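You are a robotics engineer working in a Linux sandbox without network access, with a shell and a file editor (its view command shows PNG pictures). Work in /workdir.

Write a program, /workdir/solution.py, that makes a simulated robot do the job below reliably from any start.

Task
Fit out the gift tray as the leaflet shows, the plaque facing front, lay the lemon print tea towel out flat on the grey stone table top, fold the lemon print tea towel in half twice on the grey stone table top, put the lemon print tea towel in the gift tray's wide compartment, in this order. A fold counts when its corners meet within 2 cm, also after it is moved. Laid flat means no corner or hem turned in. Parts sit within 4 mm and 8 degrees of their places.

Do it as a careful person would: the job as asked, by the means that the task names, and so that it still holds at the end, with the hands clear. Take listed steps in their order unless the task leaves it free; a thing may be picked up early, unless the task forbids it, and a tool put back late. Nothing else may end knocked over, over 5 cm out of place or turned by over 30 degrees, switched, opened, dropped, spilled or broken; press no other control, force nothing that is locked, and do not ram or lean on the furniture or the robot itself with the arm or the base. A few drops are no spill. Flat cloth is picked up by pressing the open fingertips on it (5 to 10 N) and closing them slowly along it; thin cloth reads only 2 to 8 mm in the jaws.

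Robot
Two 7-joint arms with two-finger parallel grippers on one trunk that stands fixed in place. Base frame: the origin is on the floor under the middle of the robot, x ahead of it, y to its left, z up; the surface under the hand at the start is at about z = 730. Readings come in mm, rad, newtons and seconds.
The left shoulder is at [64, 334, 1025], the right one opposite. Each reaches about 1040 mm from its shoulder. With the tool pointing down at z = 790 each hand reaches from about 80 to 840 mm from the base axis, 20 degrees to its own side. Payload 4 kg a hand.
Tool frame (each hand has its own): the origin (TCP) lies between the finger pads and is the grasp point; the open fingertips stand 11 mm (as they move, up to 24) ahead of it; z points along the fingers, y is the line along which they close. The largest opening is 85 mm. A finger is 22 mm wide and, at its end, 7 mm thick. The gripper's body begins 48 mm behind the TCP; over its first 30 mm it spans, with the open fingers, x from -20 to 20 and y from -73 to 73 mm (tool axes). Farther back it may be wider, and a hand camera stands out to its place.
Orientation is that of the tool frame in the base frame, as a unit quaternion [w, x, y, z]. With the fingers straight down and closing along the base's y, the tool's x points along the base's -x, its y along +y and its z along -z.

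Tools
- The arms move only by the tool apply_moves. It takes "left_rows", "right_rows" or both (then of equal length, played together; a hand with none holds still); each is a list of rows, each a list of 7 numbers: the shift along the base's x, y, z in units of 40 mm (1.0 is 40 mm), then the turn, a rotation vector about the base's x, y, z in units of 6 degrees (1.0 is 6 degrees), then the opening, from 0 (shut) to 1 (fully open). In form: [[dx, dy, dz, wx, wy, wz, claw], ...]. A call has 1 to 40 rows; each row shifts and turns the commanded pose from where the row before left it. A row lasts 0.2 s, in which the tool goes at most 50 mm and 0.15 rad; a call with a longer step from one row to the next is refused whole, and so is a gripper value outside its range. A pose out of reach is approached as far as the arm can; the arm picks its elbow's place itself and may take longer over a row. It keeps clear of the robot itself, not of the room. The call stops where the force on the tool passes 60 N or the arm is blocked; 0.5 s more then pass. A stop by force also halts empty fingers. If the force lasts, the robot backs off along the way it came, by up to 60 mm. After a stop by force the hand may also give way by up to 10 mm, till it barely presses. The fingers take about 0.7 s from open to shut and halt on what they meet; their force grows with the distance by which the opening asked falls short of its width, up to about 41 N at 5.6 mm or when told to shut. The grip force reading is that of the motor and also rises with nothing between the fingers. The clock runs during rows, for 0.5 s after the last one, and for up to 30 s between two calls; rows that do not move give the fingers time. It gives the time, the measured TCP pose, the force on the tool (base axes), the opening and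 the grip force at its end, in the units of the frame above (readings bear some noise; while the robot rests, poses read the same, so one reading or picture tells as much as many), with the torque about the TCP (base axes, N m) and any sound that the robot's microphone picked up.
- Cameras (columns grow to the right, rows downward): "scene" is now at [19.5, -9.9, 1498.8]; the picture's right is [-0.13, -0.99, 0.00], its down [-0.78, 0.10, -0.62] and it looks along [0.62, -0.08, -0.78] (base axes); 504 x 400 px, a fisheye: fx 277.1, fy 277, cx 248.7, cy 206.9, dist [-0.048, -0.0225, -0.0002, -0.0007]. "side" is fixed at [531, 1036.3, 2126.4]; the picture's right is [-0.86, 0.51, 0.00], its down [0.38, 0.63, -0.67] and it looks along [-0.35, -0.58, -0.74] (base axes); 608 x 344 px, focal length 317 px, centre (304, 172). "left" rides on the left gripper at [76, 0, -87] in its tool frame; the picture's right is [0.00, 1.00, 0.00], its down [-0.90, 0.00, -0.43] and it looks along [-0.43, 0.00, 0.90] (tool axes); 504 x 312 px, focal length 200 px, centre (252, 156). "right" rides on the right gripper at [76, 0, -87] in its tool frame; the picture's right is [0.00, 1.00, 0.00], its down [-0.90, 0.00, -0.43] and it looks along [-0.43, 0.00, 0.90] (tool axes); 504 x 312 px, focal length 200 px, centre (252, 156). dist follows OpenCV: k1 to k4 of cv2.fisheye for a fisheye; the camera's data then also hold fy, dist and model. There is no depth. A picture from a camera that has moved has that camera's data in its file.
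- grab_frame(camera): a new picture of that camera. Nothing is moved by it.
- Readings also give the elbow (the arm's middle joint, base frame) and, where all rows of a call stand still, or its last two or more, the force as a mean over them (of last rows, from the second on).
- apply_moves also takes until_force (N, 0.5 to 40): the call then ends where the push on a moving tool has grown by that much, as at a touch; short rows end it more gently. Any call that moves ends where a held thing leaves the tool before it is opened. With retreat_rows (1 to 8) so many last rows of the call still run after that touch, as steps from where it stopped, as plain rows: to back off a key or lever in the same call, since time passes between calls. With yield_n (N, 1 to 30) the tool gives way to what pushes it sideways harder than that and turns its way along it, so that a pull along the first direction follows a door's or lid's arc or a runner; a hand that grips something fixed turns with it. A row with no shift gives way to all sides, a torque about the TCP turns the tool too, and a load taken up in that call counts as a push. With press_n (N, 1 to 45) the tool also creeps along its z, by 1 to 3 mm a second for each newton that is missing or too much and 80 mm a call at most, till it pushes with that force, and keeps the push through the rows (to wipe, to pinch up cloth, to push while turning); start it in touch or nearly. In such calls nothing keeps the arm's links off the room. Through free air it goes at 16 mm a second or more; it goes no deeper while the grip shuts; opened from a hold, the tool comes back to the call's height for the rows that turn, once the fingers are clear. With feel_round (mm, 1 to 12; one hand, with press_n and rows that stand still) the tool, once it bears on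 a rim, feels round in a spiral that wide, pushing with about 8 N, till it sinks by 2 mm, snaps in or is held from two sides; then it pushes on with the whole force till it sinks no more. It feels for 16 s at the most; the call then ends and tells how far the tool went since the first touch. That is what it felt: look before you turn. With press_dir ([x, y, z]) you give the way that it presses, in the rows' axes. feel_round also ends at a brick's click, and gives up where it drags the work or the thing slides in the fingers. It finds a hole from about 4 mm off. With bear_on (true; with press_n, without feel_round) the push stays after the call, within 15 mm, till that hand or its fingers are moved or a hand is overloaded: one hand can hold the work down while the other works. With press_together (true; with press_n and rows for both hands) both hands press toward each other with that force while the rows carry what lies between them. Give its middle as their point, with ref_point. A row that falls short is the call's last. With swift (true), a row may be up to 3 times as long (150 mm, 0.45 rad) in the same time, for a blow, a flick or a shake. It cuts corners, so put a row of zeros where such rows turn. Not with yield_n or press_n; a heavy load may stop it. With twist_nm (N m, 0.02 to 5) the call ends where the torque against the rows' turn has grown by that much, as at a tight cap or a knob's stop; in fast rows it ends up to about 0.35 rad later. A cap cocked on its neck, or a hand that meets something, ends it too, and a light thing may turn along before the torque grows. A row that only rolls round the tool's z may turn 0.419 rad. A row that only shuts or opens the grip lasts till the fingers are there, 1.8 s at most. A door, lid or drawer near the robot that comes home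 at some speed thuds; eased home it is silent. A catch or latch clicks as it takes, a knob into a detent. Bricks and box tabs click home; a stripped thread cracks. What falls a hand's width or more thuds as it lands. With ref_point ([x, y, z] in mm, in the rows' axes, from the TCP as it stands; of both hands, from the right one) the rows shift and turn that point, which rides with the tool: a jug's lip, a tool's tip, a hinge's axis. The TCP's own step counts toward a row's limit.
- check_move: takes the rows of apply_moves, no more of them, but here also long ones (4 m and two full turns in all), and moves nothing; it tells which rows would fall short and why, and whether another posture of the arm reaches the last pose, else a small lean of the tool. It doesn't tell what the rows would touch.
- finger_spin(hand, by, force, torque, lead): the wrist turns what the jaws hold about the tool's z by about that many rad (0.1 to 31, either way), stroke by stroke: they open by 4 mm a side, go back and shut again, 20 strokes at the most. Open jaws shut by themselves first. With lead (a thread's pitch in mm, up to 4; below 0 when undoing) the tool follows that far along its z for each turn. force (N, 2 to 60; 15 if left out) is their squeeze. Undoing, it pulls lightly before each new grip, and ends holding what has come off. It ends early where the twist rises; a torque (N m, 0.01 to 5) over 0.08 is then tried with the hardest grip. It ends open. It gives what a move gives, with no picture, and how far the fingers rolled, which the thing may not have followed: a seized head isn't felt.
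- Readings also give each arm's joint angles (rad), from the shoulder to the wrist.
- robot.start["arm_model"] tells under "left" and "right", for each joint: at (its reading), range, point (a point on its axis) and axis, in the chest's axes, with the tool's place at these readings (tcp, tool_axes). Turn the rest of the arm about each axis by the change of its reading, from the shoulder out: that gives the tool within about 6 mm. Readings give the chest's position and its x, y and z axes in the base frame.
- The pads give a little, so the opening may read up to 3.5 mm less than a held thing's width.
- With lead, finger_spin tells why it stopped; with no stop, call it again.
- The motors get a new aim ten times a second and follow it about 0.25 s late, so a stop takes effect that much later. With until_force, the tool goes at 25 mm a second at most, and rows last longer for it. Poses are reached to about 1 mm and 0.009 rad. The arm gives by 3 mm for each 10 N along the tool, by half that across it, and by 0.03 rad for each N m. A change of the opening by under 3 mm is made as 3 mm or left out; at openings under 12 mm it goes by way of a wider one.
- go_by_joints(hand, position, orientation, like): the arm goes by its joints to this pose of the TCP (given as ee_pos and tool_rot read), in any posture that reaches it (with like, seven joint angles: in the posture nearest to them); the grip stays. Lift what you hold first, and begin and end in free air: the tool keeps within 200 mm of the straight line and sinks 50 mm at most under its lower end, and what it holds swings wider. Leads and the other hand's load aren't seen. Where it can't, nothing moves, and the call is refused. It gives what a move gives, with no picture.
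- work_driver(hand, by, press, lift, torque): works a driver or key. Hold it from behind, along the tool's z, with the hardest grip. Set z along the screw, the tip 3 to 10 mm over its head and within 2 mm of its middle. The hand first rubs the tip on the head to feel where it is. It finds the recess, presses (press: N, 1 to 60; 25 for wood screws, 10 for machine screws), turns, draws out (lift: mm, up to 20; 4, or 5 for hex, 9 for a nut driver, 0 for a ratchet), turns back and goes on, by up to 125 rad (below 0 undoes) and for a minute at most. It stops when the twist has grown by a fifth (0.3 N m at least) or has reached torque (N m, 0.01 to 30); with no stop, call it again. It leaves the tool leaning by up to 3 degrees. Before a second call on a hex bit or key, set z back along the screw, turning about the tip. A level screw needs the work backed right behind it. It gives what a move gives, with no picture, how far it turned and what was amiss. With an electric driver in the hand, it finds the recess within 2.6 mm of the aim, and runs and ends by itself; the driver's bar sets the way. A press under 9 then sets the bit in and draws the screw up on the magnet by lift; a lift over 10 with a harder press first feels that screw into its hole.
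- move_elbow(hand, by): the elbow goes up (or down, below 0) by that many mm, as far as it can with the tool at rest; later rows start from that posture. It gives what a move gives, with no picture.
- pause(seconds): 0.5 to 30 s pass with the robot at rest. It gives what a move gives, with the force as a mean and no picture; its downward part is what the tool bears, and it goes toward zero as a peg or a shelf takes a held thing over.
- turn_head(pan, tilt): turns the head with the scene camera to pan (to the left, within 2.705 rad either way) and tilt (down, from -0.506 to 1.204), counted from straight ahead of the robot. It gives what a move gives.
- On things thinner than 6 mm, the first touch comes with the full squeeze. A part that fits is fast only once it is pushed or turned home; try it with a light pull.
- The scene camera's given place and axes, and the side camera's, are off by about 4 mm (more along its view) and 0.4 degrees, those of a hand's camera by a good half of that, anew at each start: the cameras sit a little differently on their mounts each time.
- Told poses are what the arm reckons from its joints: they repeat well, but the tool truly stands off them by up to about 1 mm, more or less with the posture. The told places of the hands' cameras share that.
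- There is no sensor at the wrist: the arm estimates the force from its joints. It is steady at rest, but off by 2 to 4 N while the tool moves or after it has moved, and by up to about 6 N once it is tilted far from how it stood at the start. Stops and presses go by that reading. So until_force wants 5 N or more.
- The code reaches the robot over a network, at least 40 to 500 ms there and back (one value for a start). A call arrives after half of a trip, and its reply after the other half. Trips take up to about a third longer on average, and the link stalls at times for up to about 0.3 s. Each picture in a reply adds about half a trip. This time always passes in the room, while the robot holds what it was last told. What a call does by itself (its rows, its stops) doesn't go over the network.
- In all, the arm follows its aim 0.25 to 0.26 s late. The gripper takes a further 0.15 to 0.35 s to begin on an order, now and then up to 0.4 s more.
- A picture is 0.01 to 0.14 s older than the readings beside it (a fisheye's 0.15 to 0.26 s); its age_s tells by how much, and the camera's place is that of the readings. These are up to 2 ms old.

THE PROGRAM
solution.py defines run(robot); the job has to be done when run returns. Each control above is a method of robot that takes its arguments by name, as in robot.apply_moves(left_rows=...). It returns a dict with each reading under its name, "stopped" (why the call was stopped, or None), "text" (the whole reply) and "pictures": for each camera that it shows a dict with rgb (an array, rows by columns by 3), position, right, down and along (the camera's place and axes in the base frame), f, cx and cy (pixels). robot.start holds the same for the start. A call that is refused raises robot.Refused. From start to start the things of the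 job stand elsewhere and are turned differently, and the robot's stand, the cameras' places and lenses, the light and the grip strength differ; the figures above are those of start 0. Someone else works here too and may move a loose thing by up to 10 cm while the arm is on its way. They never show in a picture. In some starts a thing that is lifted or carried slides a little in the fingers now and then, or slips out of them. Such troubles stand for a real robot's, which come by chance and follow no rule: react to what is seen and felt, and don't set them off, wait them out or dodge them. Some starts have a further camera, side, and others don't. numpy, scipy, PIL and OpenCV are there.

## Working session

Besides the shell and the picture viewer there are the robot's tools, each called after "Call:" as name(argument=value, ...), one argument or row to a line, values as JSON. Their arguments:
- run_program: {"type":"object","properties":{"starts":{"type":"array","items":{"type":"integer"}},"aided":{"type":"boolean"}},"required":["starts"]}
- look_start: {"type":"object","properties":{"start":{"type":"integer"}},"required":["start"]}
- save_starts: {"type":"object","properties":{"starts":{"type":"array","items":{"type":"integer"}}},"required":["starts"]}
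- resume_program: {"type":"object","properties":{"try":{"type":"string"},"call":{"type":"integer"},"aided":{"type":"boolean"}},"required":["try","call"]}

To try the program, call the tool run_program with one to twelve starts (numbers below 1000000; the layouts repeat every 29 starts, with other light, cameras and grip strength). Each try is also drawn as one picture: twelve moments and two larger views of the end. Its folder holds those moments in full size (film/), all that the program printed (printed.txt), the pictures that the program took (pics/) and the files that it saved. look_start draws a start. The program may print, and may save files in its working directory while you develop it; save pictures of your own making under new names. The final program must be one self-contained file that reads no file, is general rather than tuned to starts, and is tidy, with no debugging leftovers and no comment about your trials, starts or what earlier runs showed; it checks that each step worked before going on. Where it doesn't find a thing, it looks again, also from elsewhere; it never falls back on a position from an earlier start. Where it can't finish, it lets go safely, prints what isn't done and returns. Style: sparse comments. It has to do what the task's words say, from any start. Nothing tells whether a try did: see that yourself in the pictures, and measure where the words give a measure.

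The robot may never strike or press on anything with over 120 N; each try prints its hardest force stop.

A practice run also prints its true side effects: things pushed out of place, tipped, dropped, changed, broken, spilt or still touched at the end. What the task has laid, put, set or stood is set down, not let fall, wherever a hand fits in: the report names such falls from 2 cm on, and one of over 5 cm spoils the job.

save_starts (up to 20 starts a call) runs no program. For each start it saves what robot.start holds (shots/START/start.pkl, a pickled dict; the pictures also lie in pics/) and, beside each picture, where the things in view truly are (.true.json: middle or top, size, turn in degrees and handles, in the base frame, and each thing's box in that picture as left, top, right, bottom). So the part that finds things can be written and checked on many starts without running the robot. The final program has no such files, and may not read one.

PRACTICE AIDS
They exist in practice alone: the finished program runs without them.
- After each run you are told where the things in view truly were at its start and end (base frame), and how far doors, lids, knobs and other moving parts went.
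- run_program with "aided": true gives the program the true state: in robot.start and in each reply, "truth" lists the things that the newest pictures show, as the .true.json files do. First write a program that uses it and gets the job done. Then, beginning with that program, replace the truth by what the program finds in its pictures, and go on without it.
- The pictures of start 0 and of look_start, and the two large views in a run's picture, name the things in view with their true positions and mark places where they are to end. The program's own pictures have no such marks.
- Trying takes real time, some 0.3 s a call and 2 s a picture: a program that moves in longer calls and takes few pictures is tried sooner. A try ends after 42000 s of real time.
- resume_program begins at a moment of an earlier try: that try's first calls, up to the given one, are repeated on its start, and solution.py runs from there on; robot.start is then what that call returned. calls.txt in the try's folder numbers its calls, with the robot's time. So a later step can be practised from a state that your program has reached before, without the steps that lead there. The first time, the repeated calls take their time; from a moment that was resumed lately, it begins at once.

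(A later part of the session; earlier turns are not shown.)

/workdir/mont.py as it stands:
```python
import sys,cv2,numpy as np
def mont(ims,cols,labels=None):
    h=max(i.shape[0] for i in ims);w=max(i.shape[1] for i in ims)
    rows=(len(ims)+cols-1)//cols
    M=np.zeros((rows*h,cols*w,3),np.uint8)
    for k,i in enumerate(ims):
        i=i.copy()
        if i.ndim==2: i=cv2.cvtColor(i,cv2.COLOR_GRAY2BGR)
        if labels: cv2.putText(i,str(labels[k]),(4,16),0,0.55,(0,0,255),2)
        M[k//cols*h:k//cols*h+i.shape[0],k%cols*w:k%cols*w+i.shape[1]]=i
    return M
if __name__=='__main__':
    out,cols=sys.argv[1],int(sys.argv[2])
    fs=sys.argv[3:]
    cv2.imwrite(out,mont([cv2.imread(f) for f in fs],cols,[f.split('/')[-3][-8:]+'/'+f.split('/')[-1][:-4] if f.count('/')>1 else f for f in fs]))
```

View /workdir/v/a.png

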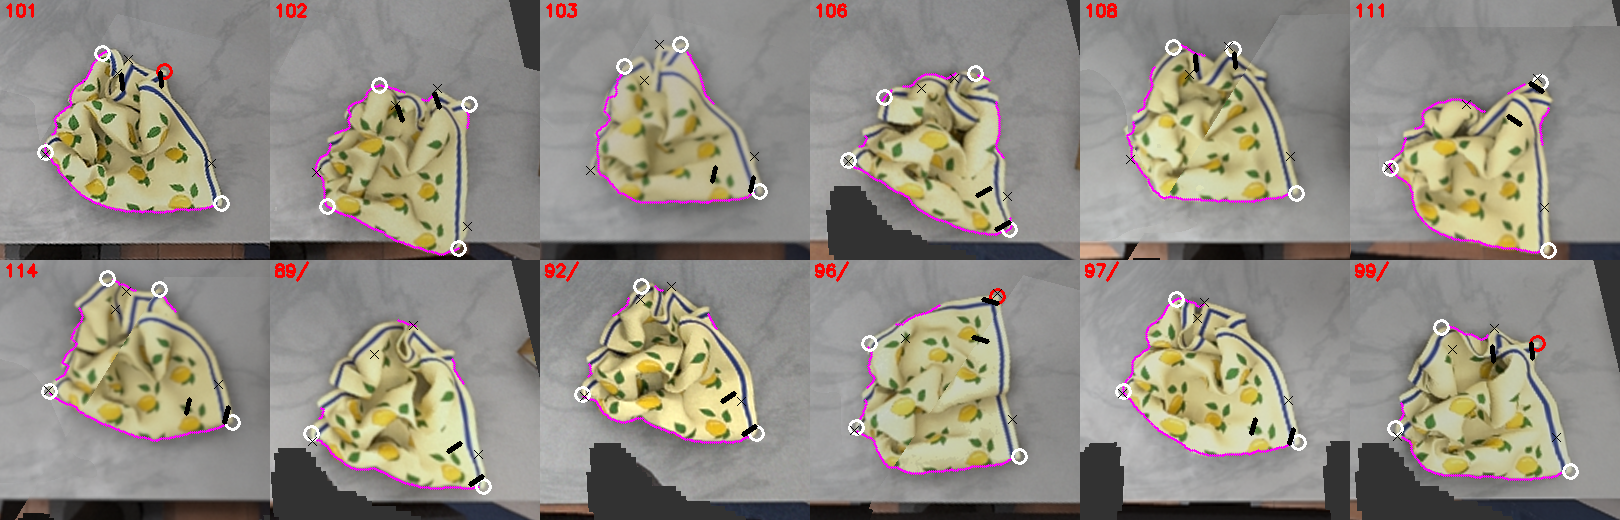

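```bash
cd /workdir && cat sim/own.py sim/h.py | head -150; cat cm.py; ls x*.py; cat x4.py; nproc
```

```text
"""my own rough towel model behind the robot's API (development only)"""
import sys,os,time,pickle,numpy as np,cv2,mujoco
sys.path.insert(0,'/workdir')
from scipy.spatial.transform import Rotation
import lib,warnings
warnings.simplefilter('ignore',UserWarning)
from truth import truth,start
class Refused(Exception): pass
H=lib.HANDS
def hand_xml(h,mu):
    f=''.join(f'''<body name="{h}f{k}" gravcomp="1"><joint name="{h}j{k}" type="slide" axis="0 {s} 0" range="0 .045" damping="60" armature="0.3" solreflimit="0.005 1"/>
      <geom type="box" size=".011 .0035 .02" pos="0 {s*.0035} -.02" mass=".03" friction="{mu}" priority="2" solref="0.004 1" solimp="0.95 0.98 0.001" contype="2" conaffinity="0"/></body>''' for k,s in enumerate((1,-1)))
    return f'''<body name="{h}m" mocap="true"/><body name="{h}" gravcomp="1"><freejoint name="{h}"/><inertial pos="0 0 0" mass="1" diaginertia=".02 .02 .02"/>{f}</body>'''
def patches(nx,ny,mu):
    out=''; xs=np.linspace(0,nx-1,7).round().astype(int); ys=np.linspace(0,ny-1,3).round().astype(int)
    for x0,x1 in zip(xs,xs[1:]):
        for y0,y1 in zip(ys,ys[1:]):
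            vs=[i*ny+j for i in range(x0,x1+1) for j in range(y0,y1+1)]; w=y1-y0+1; el=[]
            for i in range(x1-x0):
                for j in range(w-1): a=i*w+j; el+=[a,a+w,a+w+1,a,a+w+1,a+1]
            out+=f'<flex name="p{x0}_{y0}" dim="2" radius="0.001" body="{" ".join("t_%d"%v for v in vs)}" vertex="{"0 0 0 "*len(vs)}" element="{" ".join(map(str,el))}"><contact selfcollide="auto" internal="false" solref="0.005 1" friction="{mu}" contype="8" conaffinity="8"/></flex>'
    return '<deformable>'+out+'</deformable>'
def model(nx,ny,young,mu_t,mu_c,mu_f,visc,extra,dt=0.002,mass=.04):
    return f'''<mujoco><option timestep="{dt}" solver="CG" iterations="40" tolerance="1e-7" integrator="implicitfast" jacobian="sparse"/>
<size memory="80M"/>
<worldbody>{extra}{hand_xml("left",mu_f)}{hand_xml("right",mu_f)}
<flexcomp name="t" type="grid" dim="2" count="{nx} {ny} 1" spacing="{.45/(nx-1)} {.32/(ny-1)} .01" mass="{mass}" radius="0.001">
<edge equality="true" solref="0.005 1"/><contact selfcollide="none" internal="false" contype="0" conaffinity="0"/>
<elasticity young="{young}" poisson="0" thickness="0.001" elastic2d="bend" damping="0"/></flexcomp></worldbody>{patches(nx,ny,mu_c)}
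<equality>{"".join(f'<joint joint1="{h}j0" joint2="{h}j1" solref="0.005 1"/>' for h in H)}{"".join(f'<connect name="{h}{k}_{j}" body1="{h}f{k}" body2="t_{j}" anchor="0 0 0" active="false" solref="0.005 1"/>' for h in H for k in (0,1) for j in range(8))}</equality>
<actuator>{"".join(f'<position joint="{h}j{k}" kp="6000" forcerange="-14 14"/>' for h in H for k in (0,1))}</actuator></mujoco>'''
def texture():
    im=np.zeros((320,450,3),np.uint8); im[:]=(240,235,185); y,x=np.mgrid[:320,:450]; d=np.minimum(np.minimum(x,449-x),np.minimum(y,319-y))
    im[abs(d-13)<3]=(60,70,150)
    for i in range(5):
        for j in range(4):
            c=(65+75*i+25*(j%2),55+70*j); cv2.ellipse(im,c,(13,17),20,0,360,(230,205,40),-1)
            for o in ((-16,-18),(20,-8),(8,-26)): cv2.ellipse(im,(c[0]+o[0],c[1]+o[1]),(5,9),40,0,360,(70,125,55),-1)
    return im
TEX=texture()
class Bot:
    Refused=Refused
    def __init__(b,s,nx=19,ny=14,young=2e4,mu_t=.5,mu_c=.5,mu_f=1.3,visc=2.5,seed=0):
        b.s=s; b.start=dict(start(s)); b.tr=truth(s); b.now={k:v for k,v in b.start.items() if k!='pictures'}; b.t=0; b.rng=np.random.default_rng(seed)
        T=b.tr['grey stone table top']; y=T['yaw']-90; b.table=lib.Place(lib.at(T['top'],730)-390*lib.direction(y),y)
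        b.arm={h:lib.Arm(h,b.start) for h in H}; b.nx,b.ny=nx,ny; b.boxes=[]
        def bx(pl,lo,hi,col):
            c=pl.out(np.add(lo,hi)/2)/1000; z=np.subtract(hi,lo)/2000; b.boxes.append((pl,lo,hi,col))
            return f'<geom type="box" pos="{c[0]} {c[1]} {c[2]}" size="{z[0]} {z[1]} {z[2]}" euler="0 0 {pl.yaw}" friction="{mu_t}" priority="1" solref="0.005 1" contype="0" conaffinity="3"/>'
        ex=bx(b.table,(0,-590,-40),(780,590,0),(160,160,160))
        o=b.tr['wooden gift tray']; pl=lib.Place(lib.at(o['centre'],730),o['yaw']); w=(205,150,85)
        ex+='<body>'+bx(pl,(-150,-138,0),(150,138,6),w)+bx(pl,(-150,-138,0),(-140,138,36),w)+bx(pl,(50,-138,0),(150,138,40),w)+bx(pl,(-150,-138,0),(150,-128,36),w)+bx(pl,(-150,128,0),(150,138,36),w)+'</body>'
        o=b.tr['cup board']; pl=lib.Place(lib.at(o['centre'],730),o['yaw']); ex+='<body>'+bx(pl,(-85,-140,0),(85,140,8),w)+'</body>'
        sp=mujoco.MjSpec.from_string(model(nx,ny,young,mu_t,mu_c,.3,visc,ex))
        for k in range(nx*ny): sp.body('t_%d'%k).add_geom(type=mujoco.mjtGeom.mjGEOM_SPHERE,size=[.001,0,0],contype=1,conaffinity=0,mass=0)
        b.m=m=sp.compile(); b.att={(h,k):[] for h in H for k in (0,1)}; b.d=mujoco.MjData(m)
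        b.vb=m.flex_vertbodyid[-nx*ny:].copy(); b.q0=m.jnt_qposadr[m.body_jntadr[b.vb[0]]]; b.v0=m.jnt_dofadr[m.body_jntadr[b.vb[0]]]; b.rest=m.body_pos[b.vb].copy()
        b.visc=visc; m.dof_damping[b.v0:]=m.body_mass[b.vb[0]]*visc
        b.tri=m.flex_elem.reshape(-1,3)[-2*(nx-1)*(ny-1):].copy(); b.uv=(b.rest[:,:2]*1000+[225,160])*[449/450,319/320]
        b.ci=[0,(nx-1)*ny,ny-1,nx*ny-1]
        b.id={h:dict(body=m.body(h).id,q=m.jnt_qposadr[m.joint(h).id],v=m.jnt_dofadr[m.joint(h).id],j=[m.jnt_qposadr[m.joint(h+'j%d'%k).id] for k in (0,1)],a=2*i) for i,h in enumerate(H)}
        b.cmd={}; b.flt={}; b.F={h:np.zeros(3) for h in H}; b.film=[]; b.rec=None; b.cpu=0
        for h in H:
            w,x,y,z=b.now[h+'_tool_rot']; b.cmd[h]=[np.array(b.now[h+'_ee_pos'],float),Rotation.from_quat([x,y,z,w]).as_matrix(),85.]
        b.flat(); b.teleport(); b.start['truth']=b.things()
    def flat(b,u=220,v=0,yaw=0):
        r=b.rest*1000; b.set(b.table.out(r[:,[1,0,2]]*[-1,1,1]@lib.turn(lib.UP,yaw).T+[u,v,1.2]))
    def set(b,X):
        b.d.qpos[b.q0:]=(X/1000-b.rest).ravel(); b.d.qvel[:]=0; b.d.qacc_warmstart[:]=0
    def X(b): return (b.d.qpos[b.q0:].reshape(-1,3)+b.rest)*1000
    def teleport(b):
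        for h in H:
            p,R,o=b.cmd[h]; i=b.id[h]; x,y,z,w=Rotation.from_matrix(R).as_quat()
            b.d.qpos[i['q']:i['q']+7]=[*((p+lib.tip_ahead(o)*R[:,2])/1000),w,x,y,z]; b.d.qvel[i['v']:i['v']+8]=0; b.d.qpos[i['j']]=o/2000; b.flt[h]=[p.copy(),R.copy(),o]; b.F[h]=np.zeros(3)
    def width(b,h): return float(b.d.qpos[b.id[h]['j']].sum()*1000)
    def pose(b,h):
        q=b.d.qpos[b.id[h]['q']:][:7]; R=Rotation.from_quat([*q[4:7],q[3]]).as_matrix(); return q[:3]*1000-lib.tip_ahead(min(max(b.width(h),0),85))*R[:,2],R
    def tick(b,n=5):
        dt=n*b.m.opt.timestep; k=dt/.12; d=b.d; t=time.time()
        for h in H:
            c,f,i=b.cmd[h],b.flt[h],b.id[h]; f[0]=f[0]+k*(c[0]-f[0]); f[1]=Rotation.from_rotvec(k*lib.rotvec(c[1]@f[1].T)).as_matrix()@f[1]
            f[2]+=np.clip(k*(c[2]-f[2]),-125*dt,125*dt); d.ctrl[i['a']:i['a']+2]=(f[2]-(5 if c[2]<.5 and f[2]<5 else 0))/2000
            p,R=b.pose(h); F=4.0*(f[0]-p); w=lib.rotvec(f[1]@R.T); b.F[h]=-F
            b.m.dof_damping[i['v']:i['v']+3]=140; b.m.dof_damping[i['v']+3:i['v']+6]=2
            d.xfrc_applied[i['body']]=[*F,*(50*w)]
        for h in H: b.stick(h)
        A,B=(b.att[h,0]+b.att[h,1] for h in H)
        if A and B:
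            X=b.X(); over=(np.linalg.norm(X[A][:,None]-X[B],axis=-1)-1000*np.linalg.norm(b.rest[A][:,None]-b.rest[B],axis=-1)).max()-3; e=lib.unit(X[A].mean(0)-X[B].mean(0))
            if over>0:
                for h,s in zip(H,(-1,1)): d.xfrc_applied[b.id[h]['body'],:3]+=s*e*over*1.2
            if over>25: d.eq_active[m.equality('left0_0').id:][:16]=0; b.att['left',0]=[]; b.att['left',1]=[]
        mujoco.mj_step(b.m,d,n); b.t+=dt; b.cpu+=time.time()-t
        if b.rec and b.t>=b.rec[0]: b.rec[0]=b.t+b.rec[1]; b.film.append((b.t,b.X(),{h:(*b.pose(h),b.width(h)) for h in H}))
    def stick(b,h):
        m,d=b.m,b.d; p,R=b.pose(h); w=b.width(h); tip=p+lib.tip_ahead(min(max(w,0),85))*R[:,2]; pressed=b.F[h][2]>1.5 and tip[2]<742
        both=b.att[h,0] and b.att[h,1]
        for k,s in enumerate((1,-1)):
            e0=m.equality(f'{h}{k}_0').id; f=tip+s*w/2*R[:,1]
            if pressed and not b.att[h,k]:
                X=b.X(); q=(X-f)@R; far=np.hypot(np.maximum(abs(q[:,0])-8,0),q[:,1]-3.5*s)+10*(X[:,2]>tip[2]+30)*9
                T=X[b.tri][:,:,:2]-(f+3.5*s*R[:,1])[:2]; c=T[:,:,0]*np.roll(T,1,1)[:,:,1]-T[:,:,1]*np.roll(T,1,1)[:,:,0]; under=b.tri[(c>0).all(1)|(c<0).all(1)]
                vs=sorted({v for t in under for v in t if far[v]<60 and (far[v]<10 or far[v]==far[t].min())},key=lambda v:-X[v,2])[:8]
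                for j,v in enumerate(vs):
                    m.eq_obj2id[e0+j]=b.vb[v]; m.eq_data[e0+j,:6]=[*((lib.at(X[v],min(X[v,2],tip[2]+1.5+1.2*(len(vs)-1-j)))-f)@R/1000),0,0,0]; d.eq_active[e0+j]=1
                b.att[h,k]=vs; b.took[h]=w
            elif b.att[h,k] and not pressed and (w>9 or not both or b.took[h]<25):
                d.eq_active[e0:e0+8]=0; b.att[h,k]=[]
        if both and pressed and b.cmd[h][2]<w-3:
            q=(b.X()-tip)@R; mid=(abs(q[:,1])<w/2)&(abs(q[:,0])<40); d.qvel[b.v0:].reshape(-1,3)[mid,2]+=.12
    took={}
    def calm(b): return np.percentile(np.abs(b.d.qvel[b.v0:]),97)<.012
    def idle(b,goals):
        X=b.X()
        for h in H:
            a=b.cmd[h]; e=goals.get(h,a); pts=np.linspace(a[0]+23*a[1][:,2],e[0]+23*e[1][:,2],5)
            if h in goals and (np.linalg.norm(X[:,None]-pts,axis=-1).min()<50 and pts[:,2].min()<X[:,2].max()+14 or pts[:,2].min()<745 or np.linalg.norm(X-pts[0],axis=1).min()<22): return False
        return b.calm() or b.t-b.busy>2.5
    busy=0; edge=None
    def things(b):
        X=b.X(); t=dict(b.tr['lemon print tea towel'],own_corners=X[b.ci].round().tolist(),lies_open=round(b.area(),2)); return [t]+[v for k,v in b.tr.items() if 'tea towel' not in k]
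    def area(b):
        im=np.zeros((800,800),np.uint8); P=b.table.into(b.X())[:,:2]+[150,400]
        for t in b.tri: cv2.fillConvexPoly(im,np.round(P[t]*16).astype(np.int32),1,shift=4)
        return im.sum()/451/321
    def flipped(b):
        X=b.X()[b.tri]; n=lib.unit(np.cross(X[:,1]-X[:,0],X[:,2]-X[:,0]))[:,2]; n=n*np.sign(np.median(n)); return int((n<-.2).sum())
    def reply(b,**k):
        for h in H:
            p,R=b.pose(h); x,y,z,w=Rotation.from_matrix(R).as_quat()
            b.now.update({h+'_ee_pos':p.round(1).tolist(),h+'_tool_rot':[w,x,y,z],h+'_gripper_width':round(max(b.width(h),2.9*bool(b.att[h,0] and b.att[h,1])),1),h+'_elbow':b.arm[h].elbow(p-310*R[:,2]).tolist(),h+'_contact_force':b.F[h].round(1).tolist()})
        b.now['time']=b.t; b.now['truth']=b.things(); return dict(b.now,**{'text':'','stopped':None,'pictures':{},**k})
    def apply_moves(b,until_force=None,press_n=None,press_dir=None,swift=False,**a):
        rows={h:np.array(a[h+'_rows']) for h in H if a.get(h+'_rows')}; n=len(next(iter(rows.values()))); assert n<=40; stop=None; F0={h:b.F[h].copy() for h in H}
        def press():
            for h in rows if press_n else ():
                e=np.array(press_dir if press_dir is not None else b.cmd[h][1][:,2],float); miss=press_n+b.F[h]@e
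                b.cmd[h][0]=b.cmd[h][0]+e*(min(miss,0) if b.cmd[h][2]<b.width(h)-6 else miss)*2*.01
        for k in range(n):
            goals={}; T=.2
            for h in rows:
                r=rows[h][k]; assert np.linalg.norm(r[:3])*40<=(150.01 if swift else 50.01) and np.linalg.norm(r[3:6])*6<=(25.8 if swift else 8.6),r
                goals[h]=[b.cmd[h][0]+r[:3]*40,Rotation.from_rotvec(np.radians(r[3:6]*6)).as_matrix()@b.cmd[h][1],r[6]*85]
                if until_force: T=max(T,np.linalg.norm(r[:3])*40/25)
                if not np.abs(r[:6]).any(): T=max(T,abs(r[6]*85-b.cmd[h][2])/120+.15*(r[6]*85!=b.cmd[h][2]))
            if b.idle(goals):
                hold={h:(b.d.qpos[b.id[h]['q']:][:9].copy(),list(b.flt[h])) for h in H if h not in goals}
                b.cmd.update(goals); b.teleport(); b.t+=T
                for h,(q,f) in hold.items(): b.d.qpos[b.id[h]['q']:][:9]=q; b.flt[h]=f
                continue
import sys,glob,cv2,numpy as np
from mont import mont
run,scale,cols=sys.argv[1],float(sys.argv[2]),int(sys.argv[3]); ims=[];lab=[]
for s in sys.argv[4:]:
    s,_,sel=s.partition(':')
    fs=sorted(glob.glob(f'runs/{run}_start{s}/cloth_*.png'))
    if sel: fs=[f for f in fs if int(f[-6:-4]) in eval('['+sel+']')]
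    for k in range(len(fs) if sel else -(-len(fs)//cols)*cols):
        im=cv2.imread(fs[k]) if k<len(fs) else np.zeros((400,407,3),np.uint8)
        ims.append(cv2.resize(im,None,fx=scale,fy=scale,interpolation=cv2.INTER_AREA)); lab.append(f'{s}/{fs[k][-6:-4]}' if k<len(fs) else '')
cv2.imwrite('v/b.png',mont(ims,cols,lab))
x1.py
x2.py
x3.py
x4.py
x5.py
x6.py
x6h.py
class X(Dev):
    def carry(s,ways,*a,**k):
        w=next(iter(ways.values())); n=max(i for i in range(1,len(w)) if norm(w[i][0]-w[i-1][0])<.01)
        s.gaze(np.mean([x[n][0] for x in ways.values()],0)-100*UP)
        super().carry({h:x[:n-2] for h,x in ways.items()},*a,**k); s.frame('scene'); s.frame('right'); say(s,'HANG')
        r=super().carry({h:x[n:] for h,x in ways.items()},*a,**k); s.frame('scene'); s.frame('right'); say(s,'LAID'); return r
@guarded
def run(robot):
    g=resumed(robot,X); cloth=g.view_bed()
    lay=g.second_fold(cloth,60,8)
    cloth=g.view_bed(lay.out([-90,0,0]),300); P('FOLD2',cloth.box()[1].round(),gaps(g))
    g.put_in_tray(cloth,lay)
    g.look('right',g.tray.out([-46,0,0]),300); say(g,'END'); P('TRAY',gaps(g))
def aside(h, tip, neighbour):
    line = at(neighbour - tip, 0)
    lean = np.interp(tip[2] - LEVEL, (20, 150), (20, 16) if h == "left" else (6, 16))
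    return np.cross(unit(line), UP) * np.radians(lean * ramp(-norm(line), -230, -120))
2
```

```bash
cd /workdir && tail -32 runs/022_start66/solution.py | cut -c1-260; cat src/e_see.py | sed -n 1,139p
```

```text
        r=super().carry({h:x[n:] for h,x in ways.items()},*a,**k); s.frame('scene'); s.frame('right'); say(s,'LAID'); return r
@guarded
def run(robot):
    g=X(robot)
    try: g.fit_out()
    except Trouble as e: P('TRAY FAILED',e); g.clear_hands()
    P('DONE t',g.now['time'],'real %.0f'%(time.time()-T0)); P('TOWEL'); home=g.board
    g.shift_board(g.table.inner([625,g.table.into(home.origin)[1],0],-90)); g.choose_bed(); t0=g.now['time']
    while True:
        cloth=g.view_bed()
        if cloth.lies_flat() or g.now['time']-t0>270 or time.time()-T0>2700: break
        try:
            plans=g.plans(cloth)
            if plans: g.lay_anew(*plans[0][1:])
            else: P('  open'); g.open_up(cloth)
        except Trouble: g.put_down()
    P('SPREAD',cloth.lies_flat(),round(g.now['time']-t0))
    if cloth.area<0.85*LONG*SHORT: return
    g.snap=True
    for k in range(2):
        if g.first_fold(cloth): break
        cloth=g.view_bed()
    cloth=g.view_bed(g.fold_place().origin,380); P('FOLD1',cloth.box()[1].round(),gaps(g))
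    for k in range(2):
        if g.second_fold(cloth): break
        cloth=g.view_bed(g.fold_place().origin,380)
    cloth=g.view_bed(g.fold_place().origin,300); P('FOLD2',cloth.box()[1].round(),gaps(g))
    tray=g.tray; g.shift_tray(g.serving_place()); cloth=g.view_bed(g.fold_place().origin,300)
    how=[{},dict(opening=44.,roll=5.),dict(opening=56.,outside=-12.,roll=0.,sliding=0)][int(abs(robot.start['left_ee_pos'][0])*10)%3]; P(how)
    g.put_in_tray(cloth,**how); g.wait('left')
    g.look('right',g.tray.out([-46,0,0]),300); say(g,'END'); P('TRAY',gaps(g))
    g.shift_tray(tray); g.shift_board(home); say(g,'HOME')


class Sheet:
    """A level grid for pictures drawn from straight above."""

    def __init__(self, place, low, high, step):
        self.place, self.low, self.step = place, np.array(low, float), step
        a, b = np.meshgrid(*(np.arange(low[i], high[i], step) for i in (0, 1)), indexing="ij")
        self.points = place.out(np.stack([a, b, 0 * a], -1))

    def index(self, p):
        return (self.place.into(p)[..., :2] - self.low) / self.step

    def point(self, index):
        flat = np.asarray(index, float) * self.step + self.low
        return self.place.out(np.concatenate([flat, 0 * flat[..., :1]], -1))

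    def sample(self, image, p):
        index = self.index(p)
        values = ndimage.map_coordinates(np.asarray(image, np.float32), index.reshape(-1, 2).T, order=1)
        return values.reshape(index.shape[:-1])

    def glare(self, colour):
        return cv2.GaussianBlur(colour[..., 2], (0, 0), 16 / self.step)

    def draw(self, pics, height=0.0):
        """Colours at this height, each from the picture that shows the spot best, and where there are any."""
        points = self.points + height * UP
        colour, best = np.ones(points.shape, np.float32), np.zeros(points.shape[:2])
        for pic in pics:
            uv = project(pic, points).astype(np.float32)
            line = pic["position"] - points
            far = np.linalg.norm(line, axis=-1)
            worth = cv2.remap(pic["free"], uv[..., 0], uv[..., 1], cv2.INTER_NEAREST) * (line[..., 2] / far) ** 2 / far
            seen = cv2.remap(pic["colour"], uv[..., 0], uv[..., 1], cv2.INTER_CUBIC, borderMode=cv2.BORDER_REPLICATE)
            if len(pics) > 1:
                worth /= 1 + 60 * np.maximum(self.glare(seen) - 1.08, 0)
            colour[worth > best] = seen[worth > best]
            best = np.maximum(best, worth)
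        return np.maximum(colour, 0.01), best > 0


def pixels(pic):
    rows, columns = pic["rgb"].shape[:2]
    return np.stack(np.meshgrid(np.arange(columns), np.arange(rows)), -1)


def free_of(pic, points, radii):
    """The pixels that none of these spheres cover."""
    small = rays(pic, pixels(pic)[1::3, 1::3])
    small /= np.linalg.norm(small, axis=-1, keepdims=True)
    line = points - pic["position"]
    far = np.linalg.norm(line, axis=-1)
    outside = far > radii + 12
    reach = np.cos(np.arcsin(radii[outside] / far[outside]))
    free = ~(small @ (line / far[:, None])[outside].T > reach).any(-1)
    free = cv2.erode(free.astype(np.uint8), np.ones((3, 3)))
    return cv2.resize(free, pic["rgb"].shape[1::-1], interpolation=cv2.INTER_NEAREST)


def grey_of(rgb):
    """The commonest nearly grey colour among these pixels."""
    rgb = rgb[(rgb.min(-1) > 40) & (rgb.max(-1) < 250)].astype(float)
    cast = np.log(rgb[:, [0, 2]] / rgb[:, [1]])
    middle = np.zeros(2)
    for radius in (0.22, 0.12, 0.07, 0.05):
        near = np.linalg.norm(cast - middle, axis=1) < radius
        if near.sum() < 50:
            return np.full(3, 150.0)
        middle = np.median(cast[near], 0)
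    return np.median(rgb[near], 0)


def tints(colour, blur=0.0):
    """How light, how much more yellow than blue, and how much more red than green."""
    r, g, b = np.moveaxis(cv2.GaussianBlur(colour, (0, 0), blur) if blur else colour, -1, 0)
    light = (r + g + b) / 3
    return light, ((r + g) / 2 - b) / (light + 0.05), (r - g) / (r + g + 0.1)


def disc(radius):
    r = max(int(round(radius)), 1)
    return cv2.getStructuringElement(cv2.MORPH_ELLIPSE, (2 * r + 1, 2 * r + 1))


def opened(mask, radius):
    return cv2.morphologyEx(mask.astype(np.uint8), cv2.MORPH_OPEN, disc(radius)) > 0


def closed(mask, radius):
    return cv2.morphologyEx(mask.astype(np.uint8), cv2.MORPH_CLOSE, disc(radius)) > 0


def near(mask, pixels_off):
    return cv2.distanceTransform((~mask).astype(np.uint8), cv2.DIST_L2, 5) <= pixels_off


def blobs(mask, least=1):
    """The connected parts of a mask, the largest first."""
    labels, _ = ndimage.label(mask)
    sizes = np.bincount(labels.ravel())[1:]
    return [labels == i + 1 for i in np.argsort(-sizes)[:25] if sizes[i] >= least]


class Seer(Mover):
    """Adds to each picture its colours relative to the table's grey, and what the arms leave free."""

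    def __init__(self, robot):
        super().__init__(robot)
        self.grey = {}

    def prepared(self, camera, pic):
        pic = dict(pic)
        for key in ("position", "right", "down", "along"):
            pic[key] = np.array(pic[key], float)
        points, radii = [], []
        for h in HANDS:
            (p, R), hand = self.pose(h), hand_balls(self.width(h))
            hand = hand[(hand[:, 2] > -90) | (h != camera)]
            points.append(hand[:, :3] @ R.T + p)
            radii.append(hand[:, 3] + (2 if h == camera else 8))
            if h != camera:
                joints = [p - HAND_LENGTH * R[:, 2], self.now[h + "_elbow"], self.arm[h].shoulder]
                points += [np.linspace(a, b, 12) for a, b in zip(joints, joints[1:])]
                radii.append(np.full(24, 58.0))
        pic["free"] = free_of(pic, np.vstack(points), np.concatenate(radii))
        spots = on_level(pic, pixels(pic)[::3, ::3], self.floor())
        bare = (box(self.table, (20, -570, -5), (600, 570, 5))(spots) < 0) & (self.room(spots + UP) > 20)
        rgb = pic["rgb"][::3, ::3][bare & (pic["free"][::3, ::3] > 0)]
        if camera not in self.grey:
            self.grey[camera] = grey_of(rgb)
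        colour = rgb / self.grey[camera]
        grey = colour[np.ptp(colour, axis=1) < 0.07 * colour[:, 1], 1]
        level = np.median(grey) if len(grey) > 500 else 1.0
        pic["colour"] = (pic["rgb"] / self.grey[camera] / level).astype(np.float32)
        return pic

    def frame(self, camera):
        return self.prepared(camera, super().frame(camera))
```

```bash
cd /workdir && cat src/h_parts.py src/i_fitter.py
```

```text
FITS = "right"
SLIDE, SPIN, FREE = (0, 1), (0, 1, 5), (0, 1, 2, 3, 4, 5)


def ranked(scored):
    return sorted(scored, key=lambda pair: -pair[1])


def lathe(*profile):
    """Pieces (corner points, coloured) of a turned body, from rows of (height, radius, coloured above)."""
    circles = [(np.array([at(r * direction(a), z) for a in range(0, 360, 15)]), shown) for z, r, shown in profile]
    return [(np.vstack([a, b]), shown) for (a, shown), (b, _) in zip(circles, circles[1:])]


def painted(canvas, pic, corner, place, pieces):
    """Draws convex pieces, the nearest last, on a cut-out of a picture that is three times enlarged."""
    canvas, eye = canvas.copy(), place.into(pic["position"])[2]
    uv = (project(pic, place.out([points for points, _ in pieces])) - corner) * 3 + 1
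    for k in np.argsort([-abs(points[:, 2].mean() - eye) for points, _ in pieces]):
        cv2.fillConvexPoly(canvas, cv2.convexHull(np.round(16 * uv[k].clip(-3000, 3000)).astype(np.int32)), pieces[k][1], shift=4)
    return canvas


def plaque_print():
    """Spots on the plaque's face and their colours: a lemon, leaves and a word within a dark border."""
    y, z = grid_of(np.arange(-29, 29.5), np.arange(-16, 29.5)).T
    colours = np.tile([1.0, 0.95, 0.85], (len(y), 1))
    green, yellow = (0.2, 0.45, 0.15), (1.0, 0.85, 0.15)
    for a, b, wide, high, colour in ((-11.5, 7.5, 4, 7, green), (-9.5, 24, 6, 4, green), (9.5, 17, 5, 6, green),
                                     (3.3, 9.5, 7.5, 11.5, yellow), (0, -10, 19, 3, (0.7, 0.68, 0.68))):
        colours[np.hypot((y - a) / wide, (z - b) / high) < 1] = colour
    colours[np.maximum(abs(y), z) == 28] = (0.2, 0.2, 0.4)
    colours = ndimage.gaussian_filter(colours.reshape(59, -1, 3), (0.8, 1.3, 0)).reshape(-1, 3)
    return np.c_[0 * y + 2, y, z], colours - colours.mean(0)


class Part:
    """A thing that goes into the tray. Its frame is at its middle, with z up and a plate's face toward x."""

    enough = 0.77
    patches = [(False, (0, 0, 24)), (False, (0, 0, 10)), (True, (0, 0, 0)), (True, (0, 0, -11))]

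    def __init__(self, name, colour, half, pieces, grip, seat, seat_yaw=0, lying=90, sunk=(8, INSERT_TOP)):
        self.name, self.colour, self.half, self.pieces = name, colour, np.array(half, float), pieces
        self.grip, self.seat, self.seat_yaw, self.lying = grip * UP, at(seat, sunk[0] + half[2]), seat_yaw, lying
        self.round, self.depth = half[0] == half[1], sunk[1] - sunk[0]
        self.corners = grid_of(*[(-1, 1)] * 3) * self.half

    def resting(self, ground, yaw, lying=False):
        return Place(ground + min(self.half[0], 19.3) * UP, yaw, self.lying) if lying else Place(ground + self.half[2] * UP, yaw)

    def solid(self, place):
        if self.round and place.tilt < 10:
            return post(place.origin, self.half[0], self.half[2])
        return box(place, -self.half, self.half)

    def across(self, side):
        return 2 * self.half[0 if side % 180 else 1]

    def likeness(self, pic):
        if self.colour not in pic:
            pic[self.colour] = likeness(pic["colour"], self.colour) * pic["free"]
        return pic[self.colour]

    def judge(self, pic, near, tray):
        """A score, up to 1, for how well the part at a place close to this one explains the picture."""
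        uv = project(pic, near.out(self.corners + 10 * np.sign(self.corners)))
        size = pic["free"].shape[::-1]
        low, high = np.clip(uv.min(0), 0, size).astype(int), np.clip(uv.max(0), 0, size).astype(int)
        if (high - low).min() < 4:
            return lambda place: 0.0
        seen, free = (image[low[1]:high[1], low[0]:high[0]] for image in (self.likeness(pic), pic["free"]))
        blank = np.zeros(3 * np.array(seen.shape), np.float32)
        if self.round:
            blank = painted(blank, pic, low, tray.inner(at(self.seat, INSERT_TOP)), RING) * seen.repeat(3, 0).repeat(3, 1)
        seen = cv2.GaussianBlur(seen - blank[1::3, 1::3], (0, 0), 0.9)

        def score(place):
            drawn = cv2.resize(painted(blank, pic, low, place, self.pieces) - blank, seen.shape[::-1], interpolation=cv2.INTER_AREA)
            drawn = cv2.GaussianBlur(drawn * free, (0, 0), 0.9)
            return (drawn * seen).sum() / np.sqrt(((drawn ** 2).sum() + 1) * ((seen ** 2).sum() + 1))
        return score


class Plaque(Part):
    enough = 0.64
    patches = [(lying, (2, 3.3, 9.5)) for lying in (False, True)]
    spots, colours = plaque_print()

    def judge(self, pic, near, tray):
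        def score(place):
            eye = unit(place.into(pic["position"]))
            uv = project(pic, place.out(self.spots)).astype(np.float32)[None]
            free = cv2.remap(pic["free"], uv, None, cv2.INTER_NEAREST)[0] > 0
            if eye[0] < 0.2 or free.mean() < 0.6:
                return 0.0
            seen = cv2.remap(pic["colour"], uv, None, cv2.INTER_LINEAR)[0, free]
            return float(unit((seen - seen.mean(0)).ravel()) @ unit(self.colours[free].ravel()))
        return score


RING = lathe((0, RING_RADIUS + 2, 1), (0, 14, 0), (0.1, 14, 0))
CUP = lathe((-26, 13, 1), (-14, 15, 1), (3, 18.5, 0), (19, 19.6, 1), (26, 20.3, 1)) + lathe((26, 17.3, 0), (26, 17.3, 0))
LEMON = lathe((-25, 15, 1), (-13, 16, 1), (-5, 18.7, 1), (3, 19.5, 1), (11, 17.7, 1), (18, 13, 1), (24, 5, 1))
SLAT = [(grid_of((-3, 3), (-133, 133), (-23, 23)), 1)]
DIVIDER = Part("divider", "brown", (3, 133, 23), SLAT, 11, GROOVES, sunk=(TRAY_FLOOR, TRAY_TOP))
PLAQUE = Plaque("plaque", "yellow", (2, 30, 30), [], 22, SLOT, -90, lying=-90)
CANDLE = Part("candle", "orange", (19.5, 19.5, 25), LEMON, 6, RINGS["orange"])
CUPS = [Part(colour + " cup", colour, (20.3, 20.3, 26), CUP, 14, RINGS[colour], lying=79) for colour in ("green", "yellow", "blue")]
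PARTS = [DIVIDER, PLAQUE, CANDLE] + CUPS


class Finder(Surveyor):
    """Finds the parts, standing or lying."""

    def __init__(self, robot):
        super().__init__(robot)
        self.places = {}

    def note(self, part, place):
        self.places[part], self.solids[part.name] = place, [part.solid(place)]

    def seat(self, part):
        return self.tray.inner(part.seat, part.seat_yaw)

    def rest(self, part, p, yaw=0.0, lying=False):
        """Where a part over p would rest."""
        seat = self.seat(part).origin
        if norm(at(p, seat[2]) - seat) < 9 and not lying:
            return Place(at(p, seat[2]), yaw)
        board, tray = (place.into(at(p, 0))[:2] for place in (self.board, self.tray))
        if all(abs(tray) < (142, 130)):
            top = INSERT_TOP if tray[0] > 58 else TRAY_FLOOR
        else:
            top = BOARD_TOP * all(abs(board) < BOARD_HALF + 7 * (not lying))
        return part.resting(at(p, self.floor() + top), yaw, lying)

    def fitted(self, pics, part, place, freedom=None):
        """The place near this one that explains the pictures best, and its score."""
        judges = [part.judge(pic, place, self.tray) for pic in pics]
        freedom = freedom or (SLIDE if part.round and place.tilt < 10 else SPIN)
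        axes = (np.eye(6) * np.repeat([1, 57 / part.half.max()], 3))[list(freedom)]
        misfit = lambda x: -np.mean([judge(place.moved(x @ axes)) for judge in judges])
        start = min(grid_of(*[range(-6, 7, 3)] * 2) @ np.eye(2, len(axes)), key=misfit)
        simplex = start + 2.5 * np.eye(len(axes) + 1, len(axes))
        best = minimize(misfit, start, method="Nelder-Mead", options=dict(initial_simplex=simplex, xatol=0.08, fatol=1, maxfev=60 * len(axes)))
        return place.moved(best.x @ axes), -best.fun

    def guesses(self, pic, part):
        """Places at which the part would give the patches of its colour."""
        on_table = box(self.table, (0, -TABLE_HALF, 0), (640, TABLE_HALF + 20, 99))(on_level(pic, pixels(pic), self.floor() + 25)) < 0
        mask = (part.likeness(pic) > 0.4) & on_table
        if part not in CUPS:
            mask = opened(mask, 1 + (part is CANDLE))
        for blob in blobs(near(mask, 2), 60):
            outline = cv2.convexHull(pixels(pic)[blob & mask].astype(np.float32))[:, 0]
            spot = on_level(pic, outline.mean(0), self.floor() + 25)
            for lying, patch in part.patches:
                spots = on_level(pic, outline, self.rest(part, spot, 0, lying).out(patch)[2])
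                middle, sides, yaw = cv2.minAreaRect(spots[:, :2].astype(np.float32))
                yaws = [yaw + 90 * (sides[0] > sides[1])] if part is DIVIDER else range(0, 360, 360 if part.round and not lying else 20)
                if max(sides) > 0.45 * part.half.max():
                    places = [self.rest(part, middle, yaw, lying) for yaw in yaws]
                    yield [place.moved(np.r_[at(-place.R @ patch, 0), 0, 0, 0]) for place in places]

    def sightings(self, pic, part):
        """Places at which the part may rest, with their scores, the likeliest first. The towel's lemons resemble a lying yellow cup."""
        found = []
        for places in self.guesses(pic, part):
            judge = part.judge(pic, places[0], self.tray)
            found.append(ranked((place, judge(place)) for place in places)[0])
        found = [self.fitted([pic], part, place) for place, _ in ranked(found)[:10]]
        return ranked((place, score - 0.15 * (part is CUPS[1] and place.tilt > 45)) for place, score in found)

    def take_stock(self, pic, parts):
        for part in parts:
            for place, score in self.sightings(pic, part)[:1] if part.round else ():
                if score > part.enough:
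                    self.note(part, place)

    def peer(self, part, place, eye):
        """From two slanting close looks, the place of a part that may lean or lie on something, and its score."""
        facing = part is PLAQUE and place.tilt < 45
        middle = place.yaw + 180 if facing else self.arm[FITS].azimuth(place.origin)
        swings = np.array([70, 50, 90, 30, 110, 10, -20]) / (1 + facing)
        pics = [self.look(FITS, place.origin, 210, middle + side * swings, 52 if facing else 30) for side in (-1, 1)]
        turned = [place.R]
        if part is not PLAQUE:
            turned += [Place(UP, place.yaw + yaw, tilt).R for tilt in range(0, 181, 20) for yaw in range(0, 360, 30 if part.round else 360)]
        found, ray = [], (eye - place.origin) / (eye - place.origin)[2]
        for rise in range(-16, 49, 8):
            places = [Place(place.origin + rise * ray, 0, R=R) for R in turned]
            judges = [part.judge(pic, places[0], self.tray) for pic in pics]
            found += ranked((each, sum(judge(each) for judge in judges)) for each in places)[:2]
        place, score = ranked(self.fitted(pics, part, each, FREE) for each, _ in ranked(found)[:5])[0]
        yaws = [place.yaw, place.yaw + 180, heading(place.R[:, 2]), heading(-place.R[:, 2])]
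        rests = [self.rest(part, place.origin, yaw, place.tilt > 45) for yaw in yaws]
        return ranked([(place, score - 0.03)] + [self.fitted(pics, part, each) for each in rests])[0]

    def suspects(self, part, last):
        """Where the part may be, each with the place it was seen from: near its last place first, then all over the table."""
        if part is PLAQUE:
            yield self.places[part], self.places[part].origin + UP
        u, v, _ = np.clip(self.table.into(last), [170, -380, 0], [380, 420, 0])
        for spot in ((v, u), (330, 200), (60, 200), (-200, 200), (-400, 200), (480, 250), (150, 420), (-150, 420)):
            with suppress(Trouble):
                pic = self.overview(*spot, 80 * ramp(spot[0], -400, 0))
                yield from [(place, pic["position"]) for place, score in self.sightings(pic, part)[:3] if score > 0.68 * part.enough]

    def locate(self, part, last):
        tried = []
        for place, eye in self.suspects(part, last):
            if all(norm(place.origin - spot) > 20 for spot in tried):
                tried.append(place.origin)
                with suppress(Trouble):
                    place, score = self.peer(part, place, eye)
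                    if score > part.enough:
                        return self.note(part, place)
        raise Lost(f"the {part.name} is not to be seen")

    def confirmed(self, pic, part, place, within=9.0):
        """The place of a part as a close picture shows it, None if it isn't about there; a level view tells no distance."""
        found, score = self.fitted([pic], part, place)
        ray = unit(place.origin - pic["position"])
        if ray[2] > -0.35:
            found.origin += at(ray * (ray @ (place.origin - found.origin)), 0)
        return found if score > 0.77 * part.enough and norm(found.origin - place.origin) < within else None

    def centred(self, pic, place):
        """The standing divider, shifted along its length till it lies between the ends of its top edge."""
        ends = np.array([[0, 1, 0], [0, -1, 0]])
        offsets, clear = falls(pic, -pic["colour"][..., 1], place.out((ends + UP) * DIVIDER.half), ends @ place.R.T, 9)
        return place.inner(offsets @ ends / 2) if clear.all() else place


PITCHES = np.arange(-80, 81, 10)
AHEAD, PLAY = 10.0, 9.0
CARRY_HEIGHT = 150.0


class Holds:
    """What each way for a hand to hold a part in one place costs, by pitch and by the side of the camera."""

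    def __init__(self, mover, part, place, h=FITS):
        self.part, self.place, self.hand = part, place, h
        self.sides = np.arange(0, 360, 15 if part.round else 90)
        self.costs = np.full((len(PITCHES), len(self.sides)), np.inf)
        low = [name for name in mover.solids if name not in ("room", "leaflet")]
        for i, j in np.ndindex(self.costs.shape):
            p, R = self.pose(i, j)
            opening = part.across(self.sides[j]) + PLAY
            if opening < JAW and R[2, 2] < -0.55 and mover.arm[h].strain(p, R) < 1:
                points, radii = mover.arm[h].balls(p, R, opening)
                if (points[:, 2] - radii).min() > mover.floor() + 1:
                    self.costs[i, j] = mover.cost(h, p, R, opening, (part.name,), (0, 80), 5) + (PITCHES[i] / 70) ** 2
            if np.isfinite(self.costs[i, j]):
                self.costs[i, j] += 3 * max(0, 1 - mover.clearance(h, p, R, opening, low) / 18) ** 2 + 8 * R[2, 1] ** 2

    def pose(self, i, j, place=None, held=AHEAD * UP):
        place = place or self.place
        R = place.R @ tool(self.sides[j], PITCHES[i])
        return place.out(self.part.grip) - R @ held, R


class Carry:
    """The best way to take a part from one place to another: a pitch, and a side at either end."""

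    def __init__(self, source, target, extra=0.0):
        self.source, self.target, self.part, self.hand = source, target, source.part, source.hand
        costs = source.costs[:, :, None] + target.costs[:, None, :]
        if not self.part.round:
            period = 180 if self.part is DIVIDER else 360
            costs += np.where((source.sides[:, None] - target.sides) % period, np.inf, 4 * (source.sides % 180 == 0))
        self.cost = costs.min() + extra
        self.pitch, self.first, self.last = np.unravel_index(costs.argmin(), costs.shape)
        self.across = self.part.across(source.sides[self.first])
        self.held = AHEAD * UP

    def start(self, place=None):
        return self.source.pose(self.pitch, self.first, place)

    def end(self, place=None):
        return self.target.pose(self.pitch, self.last, place, self.held)


class Fitter(Finder):
    """Brings the parts to their seats."""

    def settle(self, h, p, R):
        """Takes out what the arm falls short of a pose."""
        self.go(h, p, R)
        for _ in range(2):
            if not self.there(h, p, R, 0.7, 0.3):
                self.go(h, self.aim[h][0] + 0.9 * (p - self.pos(h)), R @ self.rot(h).T @ self.aim[h][1])

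    def bench(self, part, h):
        """A free spot, in the tray or on the board, at which a part is set down to be taken anew."""
        others = [each.name for each in PARTS if each is not part]
        if h == FITS:
            spots = [self.tray.out([-44, y, TRAY_FLOOR]) for y in (0, -55, 55)]
        else:
            spots = [self.board.out([56, y, BOARD_TOP]) for y in (0, -45, 45)]
        return max(spots, key=lambda spot: min(self.room(spot + 20 * UP, others), 60))

    def detours(self, source, seat):
        """Carries to the bench. A part that lies with its foot toward the arm may first have to be laid the other way round."""
        part, h = source.part, source.hand
        spot = self.bench(part, h)
        for yaw in [0] if part.round else self.tray.yaw + np.array([-37, 37]) if part is DIVIDER else range(0, 360, 20):
            place = part.resting(spot, yaw)
            if part is not PLAQUE or place.R[:, 0] @ direction(self.arm[FITS].azimuth(spot)) < 0.4:
                yield Carry(source, Holds(self, part, place, h), Carry(Holds(self, part, place), seat).cost + 2 + 2 * (h != FITS))
        if part.round and source.place.tilt > 30 and norm(source.place.origin - spot) > 45:
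            yield Carry(source, Holds(self, part, part.resting(spot, self.arm[FITS].azimuth(spot) + 180, True), h), seat.costs.min() + 7)

    def plan(self, part):
        place, seat = self.places[part], Holds(self, part, self.seat(part))
        source = Holds(self, part, place)
        carries = [Carry(source, seat, 0 if place.tilt < 3 else np.inf)]
        if carries[0].cost > 2:
            carries += self.detours(source, seat)
            if part is not DIVIDER and self.table.into(place.origin)[1] > 100:
                carries += self.detours(Holds(self, part, place, other(FITS)), seat)
        best = min(carries, key=lambda carry: carry.cost)
        if best.cost == np.inf:
            raise Trouble(f"the {part.name} cannot be reached")
        return best, best.target is seat

    def sighted(self, carry, opening):
        """Looks at the part from close by, just before it is taken."""
        h, part, place = carry.hand, carry.part, carry.source.place
        p, R = carry.start()
        if part is PLAQUE:
            pic = self.look(h, place.origin, 190, place.yaw + 180 + np.array([0, 20, -20, 40, -40]), 52)
        else:
            self.travel(h, p + R @ ([40, 0, -125] if part is DIVIDER else [0, 0, -40]), R, self.floor() + CARRY_HEIGHT, opening)
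            pic = self.frame(h)
        place = self.confirmed(pic, part, place, 20 if part is DIVIDER else 9)
        if place is None:
            raise Trouble(f"the {part.name} is not where it was")
        return self.centred(pic, place) if part is DIVIDER else place

    def pick(self, carry):
        h, part, across = carry.hand, carry.part, carry.across
        opening = across + max([PLAY] + [w for w in (14, 22) if self.clearance(h, *carry.start(), across + w, (part.name,)) > 3])
        place = self.sighted(carry, opening if part.round else JAW)
        p, R = carry.start(place)
        if not part.round:
            self.travel(h, p - 50 * R[:, 2], R, self.floor() + CARRY_HEIGHT, opening)
        self.settle(h, p - 32 * R[:, 2], R)
        if self.touch(h, self.aim[h][0] + 32 * R[:, 2], 12):
            raise Trouble(f"the fingers meet something at the {part.name}")
        self.grip(h, max(across - 9, 0))
        if not max(across - 8, 0.8) < self.width(h) < across + 4:
            raise Trouble(f"the {part.name} is not in the fingers")
        p, R = self.pose(h)
        self.load[h] = (place.out(part.corners) - p) @ R
        carry.held = (place.out(part.grip) - p) @ R * [1, 0, 1]
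        del self.solids[part.name]
        self.go(h, self.aim[h][0] + 24 * UP, step=12)

    def hover(self, h, p, R):
        width = self.width(h)
        self.travel(h, p, R, self.floor() + CARRY_HEIGHT)
        if self.width(h) < width - 2.5:
            raise Slipped("the part is no longer in the fingers")

    def release(self, h):
        self.aim[h] = self.aim[h] if self.there(h, *self.aim[h], 3) else self.pose(h)
        self.load.pop(h, None)
        self.grip(h, min(self.width(h) + PLAY + 1, JAW))
        p, R = self.aim[h]
        self.move({h: [(p - 34 * R[:, 2], R), (p - 34 * R[:, 2] + 30 * UP, R)]}, step=18)

    def set_down(self, carry, place):
        p, R = carry.end(place)
        self.hover(carry.hand, p + 18 * UP, R)
        self.touch(carry.hand, p - 4 * UP, 6)
        self.release(carry.hand)
        self.note(carry.part, place)

    def insert(self, carry):
        """Lowers the part into its seat, a plate with a slight stir that lets both its ends in; tells whether it went down."""
        part = carry.part
        p, R = carry.end()
        self.hover(FITS, p + (part.depth + 45) * UP, R)
        if not self.follow_tray(self.frame(FITS)):
            self.find_tray()
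            p, R = carry.end(self.seat(part))
            self.hover(FITS, p + (part.depth + 45) * UP, R)
        p, R = carry.end(self.seat(part))
        self.settle(FITS, p + (part.depth + 7) * UP, R)
        (top, R), claw = self.aim[FITS], self.claw[FITS]
        stir = [] if part.round else [top + 1.6 * direction(50 * k) - (6 + k / 2) * UP for k in range(15)] + [top - 14 * UP]
        self.move({FITS: [(q, R) for q in stir + [top - (part.depth + 11) * UP]]}, until_force=7)
        if self.pos(FITS)[2] > p[2] + 3:
            feel = {"feel_round": 3} if self.pos(FITS)[2] > p[2] + 7 else {}
            self.play({FITS: [(*self.aim[FITS], claw)] * 5}, press_n=14, press_dir=[0, 0, -1], **feel)
        return self.pos(FITS)[2] < p[2] + 4.5

    def is_near_seat(self, part, mm, degrees):
        place = self.places[part]
        return norm(place.origin - self.seat(part).origin) < mm and min(place.tilt, 180 - place.tilt * (part is DIVIDER)) < degrees

    def is_seated(self, part):
        yaws = self.tray.yaw + np.array([0, 20, -20, 180, 160, 200, 40, -40, 140, 220, 90, -90])
        pic = self.look(FITS, self.tray.out([80, -15 * (part is PLAQUE), INSERT_TOP]), 250, yaws, 36)
        if not self.follow_tray(pic):
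            pic = self.find_tray()
        return self.confirmed(pic, part, self.seat(part), 12 if part is DIVIDER else 5) is not None

    def advance(self, part):
        """Takes a part to its seat, or to where it can be taken better; tells whether it is seated."""
        carry, final = self.plan(part)
        if carry.hand != FITS:
            self.park(FITS)
        self.pick(carry)
        if not final:
            self.set_down(carry, carry.target.place)
        elif self.insert(carry) or part is not DIVIDER:
            self.release(FITS)
            self.note(part, self.seat(part))
            if not self.is_seated(part):
                raise Trouble(f"the {part.name} does not sit right")
            return True
        else:
            self.set_down(carry, part.resting(self.bench(part, FITS), self.tray.yaw + 37))
        return False

    def clear_hands(self):
        for h in HANDS:
            if h in self.load or self.pos(h)[2] < self.floor() + 90:
                self.release(h)
        if self.arm["left"].azimuth(self.pos("left")) < 50:
            self.park("left", 55)

    def fit(self, part):
        last = None if part in self.places else self.board.origin
        for attempt in range(10):
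            try:
                if last is not None:
                    self.locate(part, last)
                    if self.is_near_seat(part, 6, 20) and (self.is_seated(part) or self.is_near_seat(part, 4, 8)):
                        return
                if self.advance(part):
                    return
                last = None
            except Lost:
                raise
            except Trouble:
                held = [self.pos(h) for h in self.load]
                last = held[0] if held else self.places.get(part, self.board).origin
            self.clear_hands()
        raise Trouble(f"the {part.name} is not in its place")

    def fit_out(self):
        pic = self.survey()
        self.note(DIVIDER, self.board.inner([60, 0, BOARD_TOP + 23]))
        self.note(PLAQUE, self.board.inner([-27.6, 121.5, BOARD_TOP + 30], -90))
        for k, part in enumerate(PARTS):
            self.take_stock(self.find_board() if k else pic, PARTS[k:])
            self.fit(part)
```

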